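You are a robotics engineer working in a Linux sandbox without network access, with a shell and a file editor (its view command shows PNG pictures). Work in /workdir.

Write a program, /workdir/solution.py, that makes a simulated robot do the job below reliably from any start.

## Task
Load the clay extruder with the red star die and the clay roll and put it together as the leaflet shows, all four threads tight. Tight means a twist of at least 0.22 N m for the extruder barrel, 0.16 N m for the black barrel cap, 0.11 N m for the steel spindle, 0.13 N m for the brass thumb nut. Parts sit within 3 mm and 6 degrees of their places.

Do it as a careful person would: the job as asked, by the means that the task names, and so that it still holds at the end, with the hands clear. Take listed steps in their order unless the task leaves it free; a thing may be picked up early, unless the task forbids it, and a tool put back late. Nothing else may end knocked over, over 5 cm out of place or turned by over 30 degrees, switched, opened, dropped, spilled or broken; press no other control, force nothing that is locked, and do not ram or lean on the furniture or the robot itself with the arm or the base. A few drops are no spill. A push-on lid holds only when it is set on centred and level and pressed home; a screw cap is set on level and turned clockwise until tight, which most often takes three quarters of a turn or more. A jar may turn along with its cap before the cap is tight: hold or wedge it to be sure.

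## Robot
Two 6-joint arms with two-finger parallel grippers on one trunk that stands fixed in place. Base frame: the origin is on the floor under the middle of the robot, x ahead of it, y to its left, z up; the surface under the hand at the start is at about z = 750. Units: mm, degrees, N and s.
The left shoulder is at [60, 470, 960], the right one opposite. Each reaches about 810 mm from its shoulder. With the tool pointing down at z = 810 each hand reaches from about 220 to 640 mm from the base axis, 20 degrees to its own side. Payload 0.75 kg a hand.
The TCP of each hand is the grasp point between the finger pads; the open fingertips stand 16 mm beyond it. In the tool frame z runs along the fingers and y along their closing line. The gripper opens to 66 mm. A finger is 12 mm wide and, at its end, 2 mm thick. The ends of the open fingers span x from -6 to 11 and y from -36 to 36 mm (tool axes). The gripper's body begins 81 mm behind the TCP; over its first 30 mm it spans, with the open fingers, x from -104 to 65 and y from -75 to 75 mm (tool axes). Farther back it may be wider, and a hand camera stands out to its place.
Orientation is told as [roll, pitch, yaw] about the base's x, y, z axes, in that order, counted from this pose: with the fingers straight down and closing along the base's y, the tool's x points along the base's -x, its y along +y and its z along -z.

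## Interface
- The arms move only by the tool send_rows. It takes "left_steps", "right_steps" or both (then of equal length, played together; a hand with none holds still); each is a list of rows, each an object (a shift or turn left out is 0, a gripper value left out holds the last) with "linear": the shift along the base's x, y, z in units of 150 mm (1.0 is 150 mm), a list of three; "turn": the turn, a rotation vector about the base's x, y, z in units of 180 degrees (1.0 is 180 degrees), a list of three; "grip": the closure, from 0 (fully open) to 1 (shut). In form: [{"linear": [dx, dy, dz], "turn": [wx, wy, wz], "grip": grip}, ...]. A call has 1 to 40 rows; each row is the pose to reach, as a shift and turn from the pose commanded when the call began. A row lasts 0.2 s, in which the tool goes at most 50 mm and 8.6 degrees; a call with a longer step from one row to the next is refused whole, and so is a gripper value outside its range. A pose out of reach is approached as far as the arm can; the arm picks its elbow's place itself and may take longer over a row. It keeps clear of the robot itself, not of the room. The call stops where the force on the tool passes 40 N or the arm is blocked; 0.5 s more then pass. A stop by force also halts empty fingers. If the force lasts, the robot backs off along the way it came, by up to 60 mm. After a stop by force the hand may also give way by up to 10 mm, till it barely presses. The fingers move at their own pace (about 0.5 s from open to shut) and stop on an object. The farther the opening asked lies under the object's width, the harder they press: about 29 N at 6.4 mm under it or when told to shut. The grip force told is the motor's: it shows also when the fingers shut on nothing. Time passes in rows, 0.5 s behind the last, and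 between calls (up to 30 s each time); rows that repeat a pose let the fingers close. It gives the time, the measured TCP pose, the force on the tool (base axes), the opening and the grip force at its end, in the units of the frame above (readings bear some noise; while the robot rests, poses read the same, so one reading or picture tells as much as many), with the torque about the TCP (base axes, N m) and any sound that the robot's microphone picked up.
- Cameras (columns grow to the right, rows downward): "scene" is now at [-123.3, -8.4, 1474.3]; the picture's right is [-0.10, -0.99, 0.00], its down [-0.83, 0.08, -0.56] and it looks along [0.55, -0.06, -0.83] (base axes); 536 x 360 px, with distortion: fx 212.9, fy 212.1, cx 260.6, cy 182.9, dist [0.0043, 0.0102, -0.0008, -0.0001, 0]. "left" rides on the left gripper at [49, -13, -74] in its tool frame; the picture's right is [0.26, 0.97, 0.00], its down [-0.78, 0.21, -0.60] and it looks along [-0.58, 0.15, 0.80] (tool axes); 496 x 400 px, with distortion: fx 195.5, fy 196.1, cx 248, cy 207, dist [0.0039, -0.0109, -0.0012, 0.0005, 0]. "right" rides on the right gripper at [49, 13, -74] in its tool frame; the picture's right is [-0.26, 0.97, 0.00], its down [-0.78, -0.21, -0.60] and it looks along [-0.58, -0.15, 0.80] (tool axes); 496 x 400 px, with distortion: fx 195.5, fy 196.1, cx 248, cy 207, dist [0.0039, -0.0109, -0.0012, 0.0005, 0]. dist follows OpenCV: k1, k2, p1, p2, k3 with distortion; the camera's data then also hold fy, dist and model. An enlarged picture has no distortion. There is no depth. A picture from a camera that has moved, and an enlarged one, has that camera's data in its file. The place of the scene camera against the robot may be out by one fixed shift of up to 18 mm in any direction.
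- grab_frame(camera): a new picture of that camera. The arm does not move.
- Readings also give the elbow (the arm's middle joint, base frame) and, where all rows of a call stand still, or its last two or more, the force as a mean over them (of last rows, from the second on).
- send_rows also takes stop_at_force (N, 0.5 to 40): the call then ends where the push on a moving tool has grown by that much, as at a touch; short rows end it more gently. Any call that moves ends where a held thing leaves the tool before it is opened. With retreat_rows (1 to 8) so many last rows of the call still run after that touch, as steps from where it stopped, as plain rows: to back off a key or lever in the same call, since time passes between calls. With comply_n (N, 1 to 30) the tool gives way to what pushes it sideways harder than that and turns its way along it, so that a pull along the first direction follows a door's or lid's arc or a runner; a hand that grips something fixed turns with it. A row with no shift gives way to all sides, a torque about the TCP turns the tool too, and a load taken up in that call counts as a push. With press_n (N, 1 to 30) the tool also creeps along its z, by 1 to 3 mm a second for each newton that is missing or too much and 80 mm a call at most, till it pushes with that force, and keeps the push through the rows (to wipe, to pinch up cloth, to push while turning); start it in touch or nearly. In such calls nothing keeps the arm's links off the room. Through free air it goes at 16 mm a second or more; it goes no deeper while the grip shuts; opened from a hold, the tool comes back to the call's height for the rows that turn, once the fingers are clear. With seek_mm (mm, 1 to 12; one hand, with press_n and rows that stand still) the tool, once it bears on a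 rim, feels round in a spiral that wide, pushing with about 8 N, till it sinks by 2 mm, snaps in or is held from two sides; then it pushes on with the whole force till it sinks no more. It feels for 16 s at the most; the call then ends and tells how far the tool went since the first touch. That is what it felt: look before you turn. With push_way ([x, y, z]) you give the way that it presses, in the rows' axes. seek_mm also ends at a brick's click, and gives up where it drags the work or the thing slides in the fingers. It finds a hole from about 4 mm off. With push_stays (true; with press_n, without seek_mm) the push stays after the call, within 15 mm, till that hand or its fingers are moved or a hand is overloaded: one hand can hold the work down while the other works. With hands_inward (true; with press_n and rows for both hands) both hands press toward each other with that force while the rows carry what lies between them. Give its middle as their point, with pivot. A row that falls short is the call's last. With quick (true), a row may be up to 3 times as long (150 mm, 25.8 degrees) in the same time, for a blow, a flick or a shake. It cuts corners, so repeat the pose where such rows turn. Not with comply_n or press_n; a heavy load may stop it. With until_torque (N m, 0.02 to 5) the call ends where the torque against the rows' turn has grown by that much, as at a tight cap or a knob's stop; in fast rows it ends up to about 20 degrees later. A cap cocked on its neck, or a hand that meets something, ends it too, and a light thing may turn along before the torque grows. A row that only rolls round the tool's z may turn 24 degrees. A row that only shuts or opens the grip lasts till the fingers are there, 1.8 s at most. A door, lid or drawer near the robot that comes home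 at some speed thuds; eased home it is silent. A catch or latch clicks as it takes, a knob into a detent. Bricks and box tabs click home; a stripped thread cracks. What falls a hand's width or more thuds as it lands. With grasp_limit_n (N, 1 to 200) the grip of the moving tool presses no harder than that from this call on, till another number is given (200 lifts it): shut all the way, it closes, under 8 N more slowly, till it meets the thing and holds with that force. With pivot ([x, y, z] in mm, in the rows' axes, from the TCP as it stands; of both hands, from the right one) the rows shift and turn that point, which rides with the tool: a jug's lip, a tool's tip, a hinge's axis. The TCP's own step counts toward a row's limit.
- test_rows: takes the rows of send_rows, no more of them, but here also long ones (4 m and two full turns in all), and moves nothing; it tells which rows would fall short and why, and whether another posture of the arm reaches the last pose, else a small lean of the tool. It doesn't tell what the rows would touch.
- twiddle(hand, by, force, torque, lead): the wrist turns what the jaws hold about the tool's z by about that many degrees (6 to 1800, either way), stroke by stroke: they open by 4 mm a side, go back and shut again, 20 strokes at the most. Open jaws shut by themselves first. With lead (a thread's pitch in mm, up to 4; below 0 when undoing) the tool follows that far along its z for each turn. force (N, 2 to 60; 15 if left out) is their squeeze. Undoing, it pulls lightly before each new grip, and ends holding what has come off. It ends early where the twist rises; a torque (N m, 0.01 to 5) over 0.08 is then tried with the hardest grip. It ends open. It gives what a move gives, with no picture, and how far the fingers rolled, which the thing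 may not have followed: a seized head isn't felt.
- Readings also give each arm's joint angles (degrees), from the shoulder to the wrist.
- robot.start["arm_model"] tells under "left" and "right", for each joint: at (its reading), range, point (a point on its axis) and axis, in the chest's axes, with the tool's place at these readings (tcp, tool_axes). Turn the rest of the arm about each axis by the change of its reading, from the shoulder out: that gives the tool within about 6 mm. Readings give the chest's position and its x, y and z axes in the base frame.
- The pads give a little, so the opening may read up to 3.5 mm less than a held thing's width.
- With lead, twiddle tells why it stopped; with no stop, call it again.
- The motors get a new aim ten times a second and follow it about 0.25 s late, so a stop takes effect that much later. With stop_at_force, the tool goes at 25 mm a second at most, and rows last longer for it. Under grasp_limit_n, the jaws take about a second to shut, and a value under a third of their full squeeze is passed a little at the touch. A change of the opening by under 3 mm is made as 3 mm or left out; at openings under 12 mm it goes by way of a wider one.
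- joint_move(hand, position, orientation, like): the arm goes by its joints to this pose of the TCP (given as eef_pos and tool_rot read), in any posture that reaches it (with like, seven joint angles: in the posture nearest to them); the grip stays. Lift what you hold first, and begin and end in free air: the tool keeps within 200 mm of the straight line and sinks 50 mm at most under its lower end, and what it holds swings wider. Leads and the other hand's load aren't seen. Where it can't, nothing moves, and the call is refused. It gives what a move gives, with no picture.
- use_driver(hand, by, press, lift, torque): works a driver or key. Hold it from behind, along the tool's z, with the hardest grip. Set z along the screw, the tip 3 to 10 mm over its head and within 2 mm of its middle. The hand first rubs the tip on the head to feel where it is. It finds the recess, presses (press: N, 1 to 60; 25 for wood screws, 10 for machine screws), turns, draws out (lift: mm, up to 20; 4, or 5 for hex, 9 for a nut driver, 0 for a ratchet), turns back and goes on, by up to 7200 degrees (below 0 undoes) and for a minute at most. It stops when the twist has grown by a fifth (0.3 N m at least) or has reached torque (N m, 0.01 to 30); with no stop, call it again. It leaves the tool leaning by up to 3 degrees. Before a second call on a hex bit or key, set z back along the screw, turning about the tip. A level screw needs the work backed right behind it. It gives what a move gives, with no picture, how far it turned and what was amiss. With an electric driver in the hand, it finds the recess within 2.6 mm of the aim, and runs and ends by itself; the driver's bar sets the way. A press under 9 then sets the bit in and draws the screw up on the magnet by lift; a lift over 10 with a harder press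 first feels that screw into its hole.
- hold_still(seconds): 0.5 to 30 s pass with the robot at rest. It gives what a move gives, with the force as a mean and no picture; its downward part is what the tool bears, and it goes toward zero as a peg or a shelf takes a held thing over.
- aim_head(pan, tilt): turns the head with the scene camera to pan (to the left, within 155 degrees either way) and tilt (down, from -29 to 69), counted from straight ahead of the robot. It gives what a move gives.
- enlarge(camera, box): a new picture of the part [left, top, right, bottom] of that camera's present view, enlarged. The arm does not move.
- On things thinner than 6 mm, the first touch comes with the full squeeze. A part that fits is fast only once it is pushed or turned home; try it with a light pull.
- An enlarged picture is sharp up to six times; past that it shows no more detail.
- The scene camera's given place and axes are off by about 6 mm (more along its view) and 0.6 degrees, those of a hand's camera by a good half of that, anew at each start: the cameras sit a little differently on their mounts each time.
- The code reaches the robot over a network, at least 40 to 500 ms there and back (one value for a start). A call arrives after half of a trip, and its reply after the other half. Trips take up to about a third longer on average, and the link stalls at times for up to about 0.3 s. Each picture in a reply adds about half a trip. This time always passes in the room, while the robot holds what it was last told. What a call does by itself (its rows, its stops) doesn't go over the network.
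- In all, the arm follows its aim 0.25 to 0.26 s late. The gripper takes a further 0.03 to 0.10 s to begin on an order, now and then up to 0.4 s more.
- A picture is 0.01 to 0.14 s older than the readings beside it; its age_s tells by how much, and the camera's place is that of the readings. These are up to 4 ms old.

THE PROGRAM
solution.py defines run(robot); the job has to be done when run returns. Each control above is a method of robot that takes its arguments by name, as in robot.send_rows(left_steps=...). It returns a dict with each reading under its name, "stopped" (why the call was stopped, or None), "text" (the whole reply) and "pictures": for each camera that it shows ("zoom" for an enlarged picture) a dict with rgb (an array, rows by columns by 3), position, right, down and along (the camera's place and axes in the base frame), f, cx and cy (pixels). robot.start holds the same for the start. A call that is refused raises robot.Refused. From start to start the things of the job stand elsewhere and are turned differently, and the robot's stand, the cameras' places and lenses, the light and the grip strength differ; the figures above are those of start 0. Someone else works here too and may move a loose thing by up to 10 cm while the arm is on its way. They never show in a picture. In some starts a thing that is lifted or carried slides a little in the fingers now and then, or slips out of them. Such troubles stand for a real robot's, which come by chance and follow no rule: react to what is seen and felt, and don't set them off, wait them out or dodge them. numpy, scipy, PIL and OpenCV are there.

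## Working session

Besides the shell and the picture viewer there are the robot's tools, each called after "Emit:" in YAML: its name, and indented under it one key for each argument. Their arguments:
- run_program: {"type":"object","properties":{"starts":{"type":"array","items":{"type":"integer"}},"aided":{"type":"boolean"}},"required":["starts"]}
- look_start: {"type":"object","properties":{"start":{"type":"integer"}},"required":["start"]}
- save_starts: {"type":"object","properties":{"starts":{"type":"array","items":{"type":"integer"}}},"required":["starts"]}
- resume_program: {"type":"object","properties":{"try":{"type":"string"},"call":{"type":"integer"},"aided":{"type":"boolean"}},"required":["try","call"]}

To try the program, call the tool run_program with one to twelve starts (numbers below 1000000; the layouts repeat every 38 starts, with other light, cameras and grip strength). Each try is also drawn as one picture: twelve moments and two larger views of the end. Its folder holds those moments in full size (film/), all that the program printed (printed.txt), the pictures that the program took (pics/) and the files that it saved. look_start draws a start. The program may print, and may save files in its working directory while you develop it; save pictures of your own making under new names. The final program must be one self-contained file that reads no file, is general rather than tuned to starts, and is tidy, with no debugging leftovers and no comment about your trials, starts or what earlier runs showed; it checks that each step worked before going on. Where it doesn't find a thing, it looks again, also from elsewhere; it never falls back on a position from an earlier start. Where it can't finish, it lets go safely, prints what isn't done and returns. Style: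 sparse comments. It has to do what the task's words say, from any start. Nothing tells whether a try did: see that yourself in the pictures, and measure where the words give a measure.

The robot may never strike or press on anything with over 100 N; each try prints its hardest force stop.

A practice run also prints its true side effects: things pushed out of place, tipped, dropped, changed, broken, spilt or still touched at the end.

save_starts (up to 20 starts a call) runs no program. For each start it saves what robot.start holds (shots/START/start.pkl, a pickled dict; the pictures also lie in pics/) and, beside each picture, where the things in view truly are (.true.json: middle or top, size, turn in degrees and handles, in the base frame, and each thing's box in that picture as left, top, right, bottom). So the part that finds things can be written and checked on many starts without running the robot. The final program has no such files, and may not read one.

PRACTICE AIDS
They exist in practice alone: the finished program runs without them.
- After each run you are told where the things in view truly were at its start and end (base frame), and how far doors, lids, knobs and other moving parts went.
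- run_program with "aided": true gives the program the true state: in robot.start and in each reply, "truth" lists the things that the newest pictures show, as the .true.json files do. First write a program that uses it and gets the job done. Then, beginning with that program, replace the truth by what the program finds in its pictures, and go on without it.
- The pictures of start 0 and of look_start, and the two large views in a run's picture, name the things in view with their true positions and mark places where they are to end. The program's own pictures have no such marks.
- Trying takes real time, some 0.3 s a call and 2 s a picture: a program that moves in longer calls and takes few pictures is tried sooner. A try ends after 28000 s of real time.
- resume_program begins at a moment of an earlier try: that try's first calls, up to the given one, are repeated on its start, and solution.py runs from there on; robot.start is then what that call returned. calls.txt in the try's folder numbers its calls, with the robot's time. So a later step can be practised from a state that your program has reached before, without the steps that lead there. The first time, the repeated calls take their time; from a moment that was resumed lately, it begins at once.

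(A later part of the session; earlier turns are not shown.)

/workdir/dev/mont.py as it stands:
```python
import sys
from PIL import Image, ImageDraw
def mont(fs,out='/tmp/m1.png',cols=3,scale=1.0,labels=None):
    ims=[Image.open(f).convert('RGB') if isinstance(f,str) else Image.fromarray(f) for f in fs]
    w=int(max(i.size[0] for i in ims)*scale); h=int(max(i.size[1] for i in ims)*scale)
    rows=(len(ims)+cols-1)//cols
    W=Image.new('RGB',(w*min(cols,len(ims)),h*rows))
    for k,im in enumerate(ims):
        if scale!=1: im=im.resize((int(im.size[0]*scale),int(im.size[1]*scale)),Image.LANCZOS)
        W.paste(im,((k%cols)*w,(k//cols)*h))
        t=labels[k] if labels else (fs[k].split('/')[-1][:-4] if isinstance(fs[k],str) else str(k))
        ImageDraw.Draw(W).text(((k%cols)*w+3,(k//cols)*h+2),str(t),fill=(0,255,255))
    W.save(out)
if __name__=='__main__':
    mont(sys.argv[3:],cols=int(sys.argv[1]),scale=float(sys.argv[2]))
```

Emit:
run_program:
  starts: [30,31,32,33,34,35,36,37,300,301]
  aided: false

```text
start 30: the program ran to its end; ended at 1465 s after 760 calls; force stops 0; side effects: none; picture: runs/061_start30/film.png
truly, at the start (base frame, mm): extruder stand middle [500.0, -70.0, 797.0], turned -90.0 degrees; red star die middle [286.0, -83.0, 769.0], turned -69.0 degrees; red clay roll middle [466.0, 263.0, 788.0], turned -57.0 degrees; brass piston middle [408.0, 42.0, 772.0], turned -86.0 degrees; orange handle bar middle [304.0, -335.0, 766.0], turned -108.0 degrees; white catch slide middle [339.0, -205.0, 768.0], turned -39.0 degrees; extruder barrel middle [471.0, 168.0, 783.0], turned -11.0 degrees; black barrel cap middle [481.0, -405.0, 780.0], turned 77.0 degrees; steel spindle middle [448.0, -283.0, 775.0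], turned -26.0 degrees; brass thumb nut middle [514.0, -197.0, 766.0], turned -19.0 degrees; blue round die middle [345.0, 90.0, 769.0], turned -90.0 degrees; yellow square die middle [345.0, 240.0, 769.0], turned -90.0 degrees; extruder ware board middle [440.0, -70.0, 763.0], turned -90.0 degrees; extruder leaflet middle [716.0, -58.0, 883.0], turned -87.0 degrees
truly, at the end (base frame, mm): extruder stand middle [500.0, -69.0, 797.0], turned -90.0 degrees; red star die middle [499.0, -70.0, 835.0], turned -87.0 degrees; red clay roll middle [499.0, -70.0, 872.0], turned -76.0 degrees; brass piston middle [499.0, -69.0, 912.0], turned -105.0 degrees; orange handle bar middle [500.0, -69.0, 979.0], turned 54.0 degrees; white catch slide middle [485.0, -68.0, 780.0], turned 90.0 degrees; extruder barrel middle [500.0, -69.0, 868.0], turned 111.0 degrees; black barrel cap middle [500.0, -69.0, 923.0], turned 101.0 degrees; steel spindle middle [500.0, -69.0, 960.0], turned -128.0 degrees; brass thumb nut middle [500.0, -69.0, 991.0], turned -103.0 degrees; yellow square die middle [345.0, 240.0, 769.0], turned -90.0 degrees
The extruder is loaded and put together.

start 31: the program ran to its end; ended at 1406 s after 835 calls; force stops 0; side effects: none; picture: runs/061_start31/film.png
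truly, at the start (base frame, mm): extruder stand middle [550.0, 30.0, 797.0], turned -90.0 degrees; red star die middle [480.0, 240.0, 769.0], turned -12.0 degrees; red clay roll middle [530.0, 269.0, 788.0], turned 0.0 degrees; brass piston middle [341.0, 303.0, 772.0], turned -108.0 degrees; orange handle bar middle [462.0, -172.0, 766.0], turned -175.0 degrees; white catch slide middle [357.0, 8.0, 768.0], turned -79.0 degrees; extruder barrel middle [550.0, 353.0, 783.0], turned -100.0 degrees; black barrel cap middle [511.0, 172.0, 780.0], turned 126.0 degrees; steel spindle middle [462.0, -275.0, 775.0], turned -27.0 degrees; brass thumb nut middle [460.0, -117.0, 766.0], turned 65.0 degrees; extruder ware board middle [490.0, 30.0, 763.0], turned -90.0 degrees; blue round die middle [395.0, 190.0, 769.0], turned -90.0 degrees; yellow square die middle [395.0, 340.0, 769.0], turned -90.0 degrees
truly, at the end (base frame, mm): extruder stand middle [551.0, 29.0, 797.0], turned -92.0 degrees; red star die middle [552.0, 29.0, 835.0], turned -145.0 degrees; red clay roll middle [552.0, 30.0, 872.0], turned 79.0 degrees; orange handle bar middle [551.0, 29.0, 979.0], turned -164.0 degrees; white catch slide middle [536.0, 28.0, 780.0], turned 89.0 degrees; extruder barrel middle [551.0, 29.0, 868.0], turned 91.0 degrees; black barrel cap middle [551.0, 29.0, 923.0], turned -165.0 degrees; brass thumb nut middle [551.0, 29.0, 991.0], turned 78.0 degrees; yellow square die middle [396.0, 339.0, 769.0], turned -90.0 degrees; blue round die middle [396.0, 189.0, 769.0], turned -90.0 degrees
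Setback: the spindle is not where it was.
The extruder is loaded and put together.

start 32: the program ran to its end; ended at 1375 s after 873 calls; force stops 0; side effects: none; picture: runs/061_start32/film.png
truly, at the start (base frame, mm): extruder stand middle [500.0, 80.0, 797.0], turned -90.0 degrees; red star die middle [287.0, 217.0, 769.0], turned 30.0 degrees; red clay roll middle [568.0, 192.0, 788.0], turned -33.0 degrees; brass piston middle [449.0, 270.0, 772.0], turned 96.0 degrees; orange handle bar middle [374.0, -223.0, 766.0], turned 179.0 degrees; white catch slide middle [312.0, 109.0, 768.0], turned -86.0 degrees; extruder barrel middle [567.0, 382.0, 783.0], turned 145.0 degrees; black barrel cap middle [560.0, -221.0, 780.0], turned 66.0 degrees; steel spindle middle [432.0, -151.0, 775.0], turned 13.0 degrees; brass thumb nut middle [357.0, 172.0, 766.0], turned -146.0 degrees; extruder ware board middle [440.0, 80.0, 763.0], turned -90.0 degrees; blue round die middle [345.0, 240.0, 769.0], turned -90.0 degrees; yellow square die middle [345.0, 390.0, 769.0], turned -90.0 degrees; extruder leaflet middle [737.0, 53.0, 883.0], turned -99.0 degrees
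truly, at the end (base frame, mm): extruder stand middle [500.0, 81.0, 797.0], turned -91.0 degrees; red clay roll middle [500.0, 81.0, 872.0], turned -44.0 degrees; brass piston middle [500.0, 82.0, 912.0], turned -75.0 degrees; orange handle bar middle [500.0, 81.0, 979.0], turned -10.0 degrees; white catch slide middle [485.0, 80.0, 780.0], turned -91.0 degrees; extruder barrel middle [500.0, 81.0, 868.0], turned 149.0 degrees; black barrel cap middle [500.0, 81.0, 923.0], turned 25.0 degrees; steel spindle middle [500.0, 81.0, 960.0], turned -104.0 degrees; brass thumb nut middle [500.0, 81.0, 991.0], turned -36.0 degrees; yellow square die middle [345.0, 390.0, 769.0], turned -90.0 degrees; blue round die middle [345.0, 240.0, 769.0], turned -90.0 degrees
The extruder is loaded and put together.

start 33: the program ran to its end; ended at 1211 s after 744 calls; force stops 0; side effects: none; picture: runs/061_start33/film.png
truly, at the start (base frame, mm): extruder stand middle [500.0, -20.0, 797.0], turned -90.0 degrees; red star die middle [537.0, 133.0, 769.0], turned 80.0 degrees; red clay roll middle [299.0, 134.0, 788.0], turned 0.0 degrees; brass piston middle [265.0, -36.0, 766.0], turned -147.0 degrees; orange handle bar middle [630.0, -284.0, 762.0], turned 22.0 degrees; white catch slide middle [345.0, -20.0, 768.0], turned 0.0 degrees; extruder barrel middle [375.0, -130.0, 783.0], turned -4.0 degrees; black barrel cap middle [440.0, -214.0, 780.0], turned -165.0 degrees; steel spindle middle [397.0, -279.0, 775.0], turned -16.0 degrees; brass thumb nut middle [487.0, -271.0, 766.0], turned 8.0 degrees; blue round die middle [345.0, 140.0, 769.0], turned -90.0 degrees; extruder ware board middle [440.0, -20.0, 763.0], turned -90.0 degrees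; yellow square die middle [345.0, 290.0, 769.0], turned -90.0 degrees
truly, at the end (base frame, mm): extruder stand middle [500.0, -20.0, 797.0], turned -90.0 degrees; red star die middle [499.0, -20.0, 835.0], turned 61.0 degrees; orange handle bar middle [500.0, -20.0, 979.0], turned 66.0 degrees; white catch slide middle [485.0, -21.0, 780.0], turned 90.0 degrees; extruder barrel middle [500.0, -20.0, 868.0], turned -124.0 degrees; black barrel cap middle [500.0, -20.0, 923.0], turned 90.0 degrees; steel spindle middle [500.0, -20.0, 960.0], turned -117.0 degrees; brass thumb nut middle [500.0, -20.0, 991.0], turned -86.0 degrees; yellow square die middle [345.0, 290.0, 769.0], turned -90.0 degrees; blue round die middle [345.0, 140.0, 769.0], turned -90.0 degrees
The extruder is loaded and put together.

start 34: the program ran to its end; ended at 1478 s after 831 calls; force stops 0; side effects: none; picture: runs/061_start34/film.png
truly, at the start (base frame, mm): extruder stand middle [550.0, -20.0, 797.0], turned -90.0 degrees; red star die middle [605.0, 233.0, 769.0], turned -101.0 degrees; red clay roll middle [565.0, 306.0, 788.0], turned -110.0 degrees; brass piston middle [510.0, 278.0, 772.0], turned 37.0 degrees; orange handle bar middle [368.0, -257.0, 766.0], turned -124.0 degrees; white catch slide middle [396.0, 36.0, 768.0], turned 158.0 degrees; extruder barrel middle [616.0, 133.0, 783.0], turned -71.0 degrees; black barrel cap middle [462.0, -264.0, 780.0], turned -177.0 degrees; steel spindle middle [515.0, -154.0, 775.0], turned -135.0 degrees; brass thumb nut middle [395.0, -108.0, 766.0], turned -162.0 degrees; blue round die middle [395.0, 140.0, 769.0], turned -90.0 degrees; yellow square die middle [395.0, 290.0, 769.0],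 turned -90.0 degrees; extruder ware board middle [490.0, -20.0, 763.0], turned -90.0 degrees
truly, at the end (base frame, mm): extruder stand middle [551.0, -21.0, 797.0], turned -90.0 degrees; red star die middle [551.0, -21.0, 835.0], turned -159.0 degrees; red clay roll middle [552.0, -22.0, 872.0], turned -48.0 degrees; brass piston middle [551.0, -21.0, 912.0], turned -79.0 degrees; orange handle bar middle [551.0, -21.0, 979.0], turned 54.0 degrees; white catch slide middle [537.0, -22.0, 780.0], turned -90.0 degrees; extruder barrel middle [551.0, -21.0, 868.0], turned 87.0 degrees; black barrel cap middle [551.0, -21.0, 923.0], turned 87.0 degrees; steel spindle middle [551.0, -21.0, 960.0], turned -126.0 degrees; brass thumb nut middle [551.0, -21.0, 991.0], turned 106.0 degrees; yellow square die middle [395.0, 290.0, 769.0], turned -90.0 degrees; blue round die middle [395.0, 140.0, 769.0], turned -90.0 degrees
The extruder is loaded and put together.

start 35: the program ran to its end; ended at 1130 s after 1008 calls; force stops 0; side effects: ex barrel on the floor; picture: runs/061_start35/film.png
truly, at the start (base frame, mm): extruder stand middle [550.0, 30.0, 797.0], turned -90.0 degrees; red star die middle [519.0, 386.0, 769.0], turned -176.0 degrees; red clay roll middle [556.0, -128.0, 788.0], turned -97.0 degrees; brass piston middle [447.0, 238.0, 772.0], turned -140.0 degrees; orange handle bar middle [306.0, -83.0, 756.0], turned -90.0 degrees; white catch slide middle [403.0, -25.0, 768.0], turned -166.0 degrees; extruder barrel middle [321.0, 314.0, 780.0], turned -117.0 degrees; black barrel cap middle [487.0, -114.0, 780.0], turned -117.0 degrees; steel spindle middle [424.0, -279.0, 775.0], turned 24.0 degrees; brass thumb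 nut middle [310.0, 44.0, 756.0], turned -131.0 degrees; blue round die middle [395.0, 190.0, 769.0], turned -90.0 degrees; yellow square die middle [395.0, 340.0, 769.0], turned -90.0 degrees; extruder ware board middle [490.0, 30.0, 763.0], turned -90.0 degrees
truly, at the end (base frame, mm): extruder stand middle [550.0, 30.0, 797.0], turned -90.0 degrees; red star die middle [550.0, 30.0, 835.0], turned -99.0 degrees; red clay roll middle [556.0, -128.0, 788.0], turned -97.0 degrees; brass piston middle [447.0, 238.0, 772.0], turned -140.0 degrees; orange handle bar middle [306.0, -83.0, 756.0], turned -90.0 degrees; white catch slide middle [403.0, -25.0, 768.0], turned -166.0 degrees; extruder barrel middle [656.0, 176.0, 23.0], turned 93.0 degrees; black barrel cap middle [487.0, -114.0, 780.0], turned -117.0 degrees; steel spindle middle [424.0, -279.0, 775.0], turned 24.0 degrees; brass thumb nut middle [310.0, 44.0, 756.0], turned -131.0 degrees; yellow square die middle [395.0, 340.0, 769.0], turned -90.0 degrees; blue round die middle [395.0, 190.0, 769.0], turned -90.0 degrees
Setback: the barrel is not where it was.
Setback: the barrel is not where it was.
Setback: the barrel is not where it was.
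Setback: the barrel is not where it was.
Setback: the barrel is nowhere to be seen.
Setback: the barrel is nowhere to be seen.
Setback: neither hand can take the barrel.
Setback: the barrel is nowhere to be seen.
Setback: the barrel is nowhere to be seen.
Stopped, because the barrel is nowhere to be seen. Not done: barrel, clay roll, piston, barrel cap, spindle, handle bar, thumb nut, catch slide.

start 36: the program ran to its end; ended at 1181 s after 725 calls; force stops 0; side effects: none; picture: runs/061_start36/film.png
truly, at the start (base frame, mm): extruder stand middle [500.0, -70.0, 797.0], turned -90.0 degrees; red star die middle [443.0, 143.0, 769.0], turned 28.0 degrees; red clay roll middle [342.0, 22.0, 788.0], turned 174.0 degrees; brass piston middle [295.0, 87.0, 772.0], turned 171.0 degrees; orange handle bar middle [378.0, -392.0, 766.0], turned 39.0 degrees; white catch slide middle [361.0, -83.0, 768.0], turned -154.0 degrees; extruder barrel middle [506.0, 274.0, 783.0], turned -33.0 degrees; black barrel cap middle [563.0, -267.0, 780.0], turned 165.0 degrees; steel spindle middle [638.0, -260.0, 765.0], turned -90.0 degrees; brass thumb nut middle [469.0, -199.0, 766.0], turned -122.0 degrees; blue round die middle [345.0, 90.0, 769.0], turned -90.0 degrees; yellow square die middle [345.0, 240.0, 769.0], turned -90.0 degrees; extruder ware board middle [440.0, -70.0, 763.0], turned -90.0 degrees; extruder leaflet middle [729.0, -20.0, 883.0], turned -94.0 degrees
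truly, at the end (base frame, mm): extruder stand middle [500.0, -69.0, 797.0], turned -90.0 degrees; red star die middle [500.0, -69.0, 835.0], turned 112.0 degrees; red clay roll middle [500.0, -68.0, 872.0], turned 156.0 degrees; brass piston middle [500.0, -69.0, 912.0], turned 139.0 degrees; orange handle bar middle [500.0, -69.0, 979.0], turned -121.0 degrees; white catch slide middle [486.0, -68.0, 780.0], turned 90.0 degrees; extruder barrel middle [500.0, -69.0, 868.0], turned 49.0 degrees; black barrel cap middle [500.0, -69.0, 923.0], turned 173.0 degrees; steel spindle middle [500.0, -69.0, 960.0], turned -123.0 degrees; brass thumb nut middle [500.0, -69.0, 991.0], turned 138.0 degrees; yellow square die middle [345.0, 241.0, 769.0], turned -90.0 degrees
The extruder is loaded and put together.

start 37: the program ran to its end; ended at 1697 s after 867 calls; force stops 0; side effects: none; picture: runs/061_start37/film.png
truly, at the start (base frame, mm): extruder stand middle [527.0, 7.0, 797.0], turned -95.0 degrees; red star die middle [331.0, 87.0, 769.0], turned 81.0 degrees; red clay roll middle [286.0, 233.0, 788.0], turned -106.0 degrees; brass piston middle [474.0, 285.0, 772.0], turned 167.0 degrees; orange handle bar middle [304.0, -227.0, 766.0], turned -137.0 degrees; white catch slide middle [401.0, -154.0, 768.0], turned -2.0 degrees; extruder barrel middle [459.0, 159.0, 783.0], turned 86.0 degrees; black barrel cap middle [503.0, -356.0, 780.0], turned -172.0 degrees; steel spindle middle [321.0, -109.0, 775.0], turned 10.0 degrees; brass thumb nut middle [676.0, -256.0, 756.0], turned -41.0 degrees; blue round die middle [345.0, 140.0, 769.0], turned -90.0 degrees; extruder ware board middle [440.0, -20.0, 763.0], turned -90.0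 degrees; yellow square die middle [345.0, 290.0, 769.0], turned -90.0 degrees
truly, at the end (base frame, mm): extruder stand middle [529.0, 4.0, 797.0], turned -95.0 degrees; red star die middle [530.0, 4.0, 835.0], turned 63.0 degrees; brass piston middle [529.0, 4.0, 912.0], turned -46.0 degrees; orange handle bar middle [529.0, 4.0, 979.0], turned -52.0 degrees; white catch slide middle [514.0, 6.0, 780.0], turned 84.0 degrees; extruder barrel middle [529.0, 4.0, 868.0], turned 151.0 degrees; black barrel cap middle [529.0, 4.0, 923.0], turned 112.0 degrees; steel spindle middle [529.0, 4.0, 960.0], turned -144.0 degrees; brass thumb nut middle [529.0, 4.0, 991.0], turned -45.0 degrees; yellow square die middle [346.0, 289.0, 769.0], turned -90.0 degrees; blue round die middle [346.0, 139.0, 769.0], turned -90.0 degrees
Setback: that is the thumb nut, not the piston.
The extruder is loaded and put together.

start 300: the program ran to its end; ended at 1461 s after 834 calls; force stops 0; side effects: none; picture: runs/061_start300/film.png
truly, at the start (base frame, mm): extruder stand middle [550.0, -20.0, 797.0], turned -90.0 degrees; red star die middle [605.0, 233.0, 769.0], turned -101.0 degrees; red clay roll middle [565.0, 306.0, 788.0], turned -110.0 degrees; brass piston middle [510.0, 278.0, 772.0], turned 37.0 degrees; orange handle bar middle [368.0, -257.0, 766.0], turned -124.0 degrees; white catch slide middle [396.0, 36.0, 768.0], turned 158.0 degrees; extruder barrel middle [616.0, 133.0, 783.0], turned -71.0 degrees; black barrel cap middle [462.0, -264.0, 780.0], turned -177.0 degrees; steel spindle middle [515.0, -154.0, 775.0], turned -135.0 degrees; brass thumb nut middle [395.0, -108.0, 766.0], turned -162.0 degrees; blue round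 die middle [395.0, 140.0, 769.0], turned -90.0 degrees; yellow square die middle [395.0, 290.0, 769.0], turned -90.0 degrees; extruder ware board middle [490.0, -20.0, 763.0], turned -90.0 degrees
truly, at the end (base frame, mm): extruder stand middle [552.0, -19.0, 797.0], turned -91.0 degrees; red star die middle [551.0, -19.0, 835.0], turned -159.0 degrees; red clay roll middle [552.0, -19.0, 872.0], turned -54.0 degrees; brass piston middle [552.0, -19.0, 912.0], turned 109.0 degrees; orange handle bar middle [552.0, -19.0, 979.0], turned 50.0 degrees; white catch slide middle [537.0, -20.0, 780.0], turned -91.0 degrees; extruder barrel middle [552.0, -19.0, 868.0], turned 72.0 degrees; black barrel cap middle [552.0, -19.0, 923.0], turned 87.0 degrees; steel spindle middle [552.0, -19.0, 960.0], turned -126.0 degrees; brass thumb nut middle [552.0, -19.0, 991.0], turned 99.0 degrees; yellow square die middle [396.0, 291.0, 769.0], turned -90.0 degrees; blue round die middle [396.0, 141.0, 769.0], turned -90.0 degrees
The extruder is loaded and put together.

start 301: the program ran to its end; ended at 1118 s after 991 calls; force stops 0; side effects: ex barrel on the floor; picture: runs/061_start301/film.png
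truly, at the start (base frame, mm): extruder stand middle [550.0, 30.0, 797.0], turned -90.0 degrees; red star die middle [519.0, 386.0, 769.0], turned -176.0 degrees; red clay roll middle [556.0, -128.0, 788.0], turned -97.0 degrees; brass piston middle [447.0, 238.0, 772.0], turned -140.0 degrees; orange handle bar middle [306.0, -83.0, 756.0], turned -90.0 degrees; white catch slide middle [403.0, -25.0, 768.0], turned -166.0 degrees; extruder barrel middle [321.0, 314.0, 780.0], turned -117.0 degrees; black barrel cap middle [487.0, -114.0, 780.0], turned -117.0 degrees; steel spindle middle [424.0, -279.0, 775.0], turned 24.0 degrees; brass thumb nut middle [310.0, 44.0, 756.0], turned -131.0 degrees; blue round die middle [395.0, 190.0, 769.0], turned -90.0 degrees; extruder ware board middle [490.0, 30.0, 763.0], turned -90.0 degrees; yellow square die middle [395.0, 340.0, 769.0], turned -90.0 degrees
truly, at the end (base frame, mm): extruder stand middle [550.0, 30.0, 797.0], turned -90.0 degrees; red star die middle [550.0, 30.0, 835.0], turned -98.0 degrees; red clay roll middle [556.0, -128.0, 788.0], turned -97.0 degrees; brass piston middle [447.0, 238.0, 772.0], turned -140.0 degrees; orange handle bar middle [306.0, -83.0, 756.0], turned -90.0 degrees; white catch slide middle [403.0, -25.0, 768.0], turned -166.0 degrees; extruder barrel middle [247.0, 287.0, 23.0], turned -123.0 degrees; black barrel cap middle [487.0, -114.0, 780.0], turned -117.0 degrees; steel spindle middle [424.0, -279.0, 775.0], turned 24.0 degrees; brass thumb nut middle [310.0, 44.0, 756.0], turned -131.0 degrees; yellow square die middle [395.0, 340.0, 769.0], turned -90.0 degrees; blue round die middle [395.0, 190.0, 769.0], turned -90.0 degrees
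Setback: the barrel is nowhere to be seen.
Setback: the barrel is nowhere to be seen.
Setback: the barrel is not where it was.
Setback: the barrel is nowhere to be seen.
Setback: the barrel is not where it was.
Setback: the barrel is nowhere to be seen.
Setback: the barrel is nowhere to be seen.
Setback: the barrel is nowhere to be seen.
Setback: the barrel is nowhere to be seen.
Stopped, because the barrel is nowhere to be seen. Not done: barrel, clay roll, piston, barrel cap, spindle, handle bar, thumb nut, catch slide.
```

View /workdir/runs/061_start35/film.png

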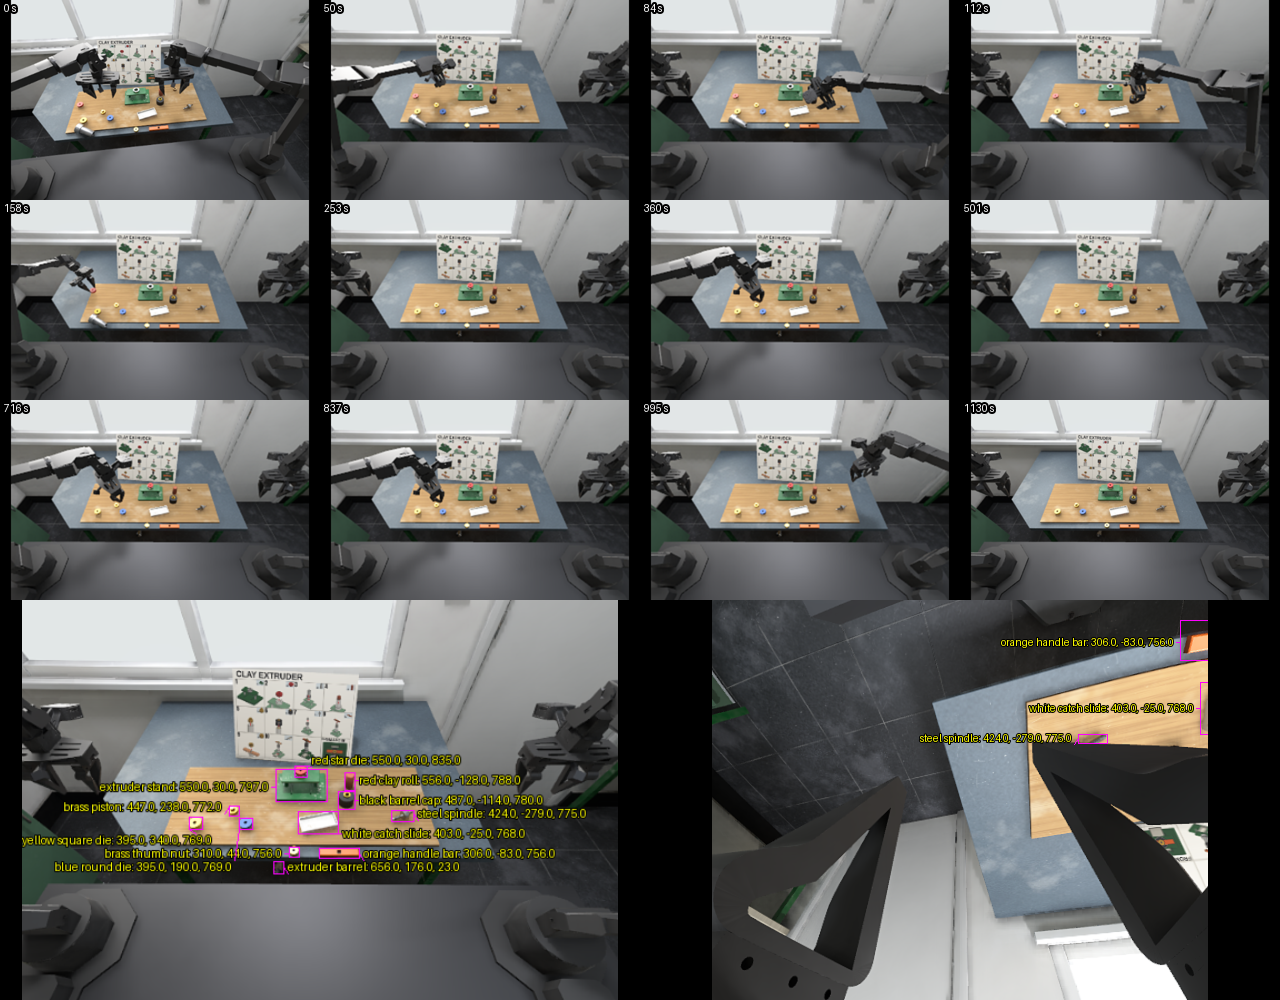

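```bash
cd /workdir/runs/061_start35; ls pics | wc -l; ls pics | head -20; ls film; head -150 calls.txt | cut -c1-170
```

```text
1630
000_left.json
000_left.png
000_right.json
000_right.png
000_scene.json
000_scene.png
004_scene.json
004_scene.png
005_zoom.json
005_zoom.png
006_zoom.json
006_zoom.png
007_zoom.json
007_zoom.png
008_zoom.json
008_zoom.png
009_zoom.json
009_zoom.png
010_zoom.json
010_zoom.png
00_0s.png
01_50s.png
02_84s.png
03_112s.png
04_158s.png
05_253s.png
06_360s.png
07_501s.png
08_716s.png
09_837s.png
10_995s.png
11_1130s.png
1 1.8 s joint_move
2 3.7 s joint_move
3 5.0 s aim_head
4 5.2 s grab_frame
5 5.8 s enlarge
6 6.0 s enlarge
7 6.3 s enlarge
8 6.6 s enlarge
9 6.8 s enlarge
10 7.1 s enlarge
11 7.4 s enlarge
12 7.7 s enlarge
13 22.8 s joint_move
14 24.0 s hold_still
15 24.2 s grab_frame
16 26.5 s joint_move
17 27.7 s hold_still
18 27.9 s grab_frame
19 31.3 s joint_move
20 32.5 s hold_still
21 32.7 s grab_frame
22 37.2 s joint_move
23 38.4 s hold_still
24 38.5 s grab_frame
25 43.8 s joint_move
26 44.9 s hold_still
27 45.1 s grab_frame
28 48.4 s joint_move
29 49.6 s hold_still
30 49.8 s grab_frame
31 52.1 s joint_move
32 53.3 s hold_still
33 53.5 s grab_frame
34 56.2 s joint_move
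35 57.4 s hold_still
36 57.5 s grab_frame
37 62.2 s joint_move
38 63.3 s hold_still
39 63.5 s grab_frame
40 66.2 s joint_move
41 67.4 s hold_still
42 67.6 s grab_frame
43 70.4 s joint_move
44 71.6 s hold_still
45 71.8 s grab_frame
46 73.5 s joint_move
47 74.6 s hold_still
48 74.8 s grab_frame
49 77.0 s joint_move
50 78.7 s joint_move
51 79.9 s hold_still
52 80.0 s grab_frame
53 82.4 s joint_move
54 83.6 s hold_still
55 83.7 s grab_frame
56 87.2 s joint_move
57 88.3 s hold_still
58 88.5 s grab_frame
59 93.1 s joint_move
60 94.2 s hold_still
61 94.4 s grab_frame
62 99.6 s joint_move
63 100.8 s hold_still
64 100.9 s grab_frame
65 104.2 s joint_move
66 105.4 s hold_still
67 105.5 s grab_frame
68 107.9 s joint_move
69 109.1 s hold_still
70 109.2 s grab_frame
71 111.9 s joint_move
72 113.1 s hold_still
73 113.3 s grab_frame
74 118.0 s joint_move
75 119.1 s hold_still
76 119.3 s grab_frame
77 124.0 s joint_move
78 125.2 s hold_still
79 125.4 s grab_frame
80 128.4 s joint_move
81 129.6 s hold_still
82 129.7 s grab_frame
83 131.3 s joint_move
84 132.5 s hold_still
85 132.7 s grab_frame
86 134.9 s joint_move
87 135.1 s enlarge
88 135.4 s enlarge
89 135.7 s enlarge
90 135.9 s enlarge
91 136.2 s enlarge
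92 136.5 s enlarge
93 136.8 s enlarge
94 137.0 s enlarge
95 141.9 s send_rows
96 144.5 s joint_move
97 145.7 s hold_still
98 145.8 s enlarge
99 147.3 s send_rows
100 148.4 s send_rows
101 149.5 s send_rows
102 150.8 s send_rows
103 151.8 s send_rows
104 153.1 s send_rows
105 155.5 s send_rows
106 156.6 s hold_still
107 157.8 s hold_still
108 158.0 s enlarge
109 160.8 s joint_move
110 162.0 s hold_still
111 162.2 s enlarge
112 163.6 s joint_move
113 164.8 s hold_still
114 166.0 s hold_still
115 166.2 s enlarge
116 167.6 s send_rows
117 168.7 s send_rows
118 169.8 s send_rows
119 170.8 s send_rows
120 171.9 s send_rows
121 173.1 s send_rows
122 174.2 s send_rows
123 175.5 s send_rows
124 176.8 s send_rows
125 178.0 s send_rows
126 179.2 s hold_still
127 179.4 s enlarge
128 180.7 s send_rows
129 182.0 s send_rows
130 184.5 s send_rows
131 186.7 s joint_move
132 186.8 s enlarge
133 187.1 s enlarge
134 187.4 s enlarge
135 187.6 s enlarge
136 187.9 s enlarge
137 188.2 s enlarge
138 188.4 s enlarge
139 188.7 s enlarge
140 213.1 s enlarge
141 213.5 s enlarge
142 213.8 s enlarge
143 214.1 s enlarge
144 214.3 s enlarge
145 214.6 s enlarge
146 214.9 s enlarge
147 215.2 s enlarge
148 215.4 s enlarge
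149 238.8 s send_rows
150 240.8 s joint_move
```

```bash
cd /workdir/runs/061_start35; sed -n 150,215p calls.txt | tr '\n' ';'; echo; ls pics | grep png | awk -F_ '$1>=86 && $1<=215' | tr '\n' ' '; cd /workdir/dev; python3 mont.py 2 1.3 ../runs/061_start35/pics/00[5-8]_zoom.png
```

```text
150 240.8 s joint_move;151 242.0 s hold_still;152 242.1 s enlarge;153 246.8 s send_rows;154 248.1 s send_rows;155 250.8 s send_rows;156 252.8 s joint_move;157 253.0 s enlarge;158 253.3 s enlarge;159 253.6 s enlarge;160 253.8 s enlarge;161 254.1 s enlarge;162 254.4 s enlarge;163 254.6 s enlarge;164 254.9 s enlarge;165 270.6 s enlarge;166 271.0 s enlarge;167 271.3 s enlarge;168 271.6 s enlarge;169 271.8 s enlarge;170 272.1 s enlarge;171 272.4 s enlarge;172 272.7 s enlarge;173 272.9 s enlarge;174 290.5 s send_rows;175 293.2 s joint_move;176 294.4 s hold_still;177 294.5 s enlarge;178 298.8 s send_rows;179 300.1 s send_rows;180 302.9 s send_rows;181 305.5 s joint_move;182 305.7 s enlarge;183 305.9 s enlarge;184 306.2 s enlarge;185 306.5 s enlarge;186 306.8 s enlarge;187 307.0 s enlarge;188 307.3 s enlarge;189 307.6 s enlarge;190 323.1 s enlarge;191 323.6 s enlarge;192 323.8 s enlarge;193 324.1 s enlarge;194 324.4 s enlarge;195 324.6 s enlarge;196 324.9 s enlarge;197 325.2 s enlarge;198 325.4 s enlarge;199 341.6 s enlarge;200 341.9 s enlarge;201 342.1 s enlarge;202 342.4 s enlarge;203 342.6 s enlarge;204 342.9 s enlarge;205 343.2 s enlarge;206 343.5 s enlarge;207 343.7 s enlarge;208 344.0 s enlarge;209 344.3 s enlarge;210 344.5 s enlarge;211 344.8 s enlarge;212 345.1 s enlarge;213 345.4 s enlarge;214 345.6 s enlarge;215 345.9 s enlarge;
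088_right.png 092_right.png 096_right.png 099_right.png 103_right.png 105_zoom.png 106_zoom.png 107_zoom.png 108_zoom.png 109_zoom.png 110_zoom.png 111_zoom.png 112_zoom.png 117_zoom.png 129_zoom.png 132_zoom.png 136_zoom.png 150_zoom.png 156_zoom.png 157_zoom.png 158_zoom.png 159_zoom.png 160_zoom.png 161_zoom.png 162_zoom.png 163_zoom.png 164_zoom.png 166_zoom.png 167_zoom.png 168_zoom.png 169_zoom.png 170_zoom.png 171_zoom.png 172_zoom.png 173_zoom.png 178_zoom.png 184_zoom.png 185_zoom.png 186_zoom.png 187_zoom.png 188_zoom.png 189_zoom.png 190_zoom.png 191_zoom.png 192_zoom.png 194_zoom.png 195_zoom.png 196_zoom.png 197_zoom.png 198_zoom.png 199_zoom.png 200_zoom.png 201_zoom.png 206_zoom.png 211_zoom.png 212_zoom.png 214_zoom.png 215_zoom.png 
```

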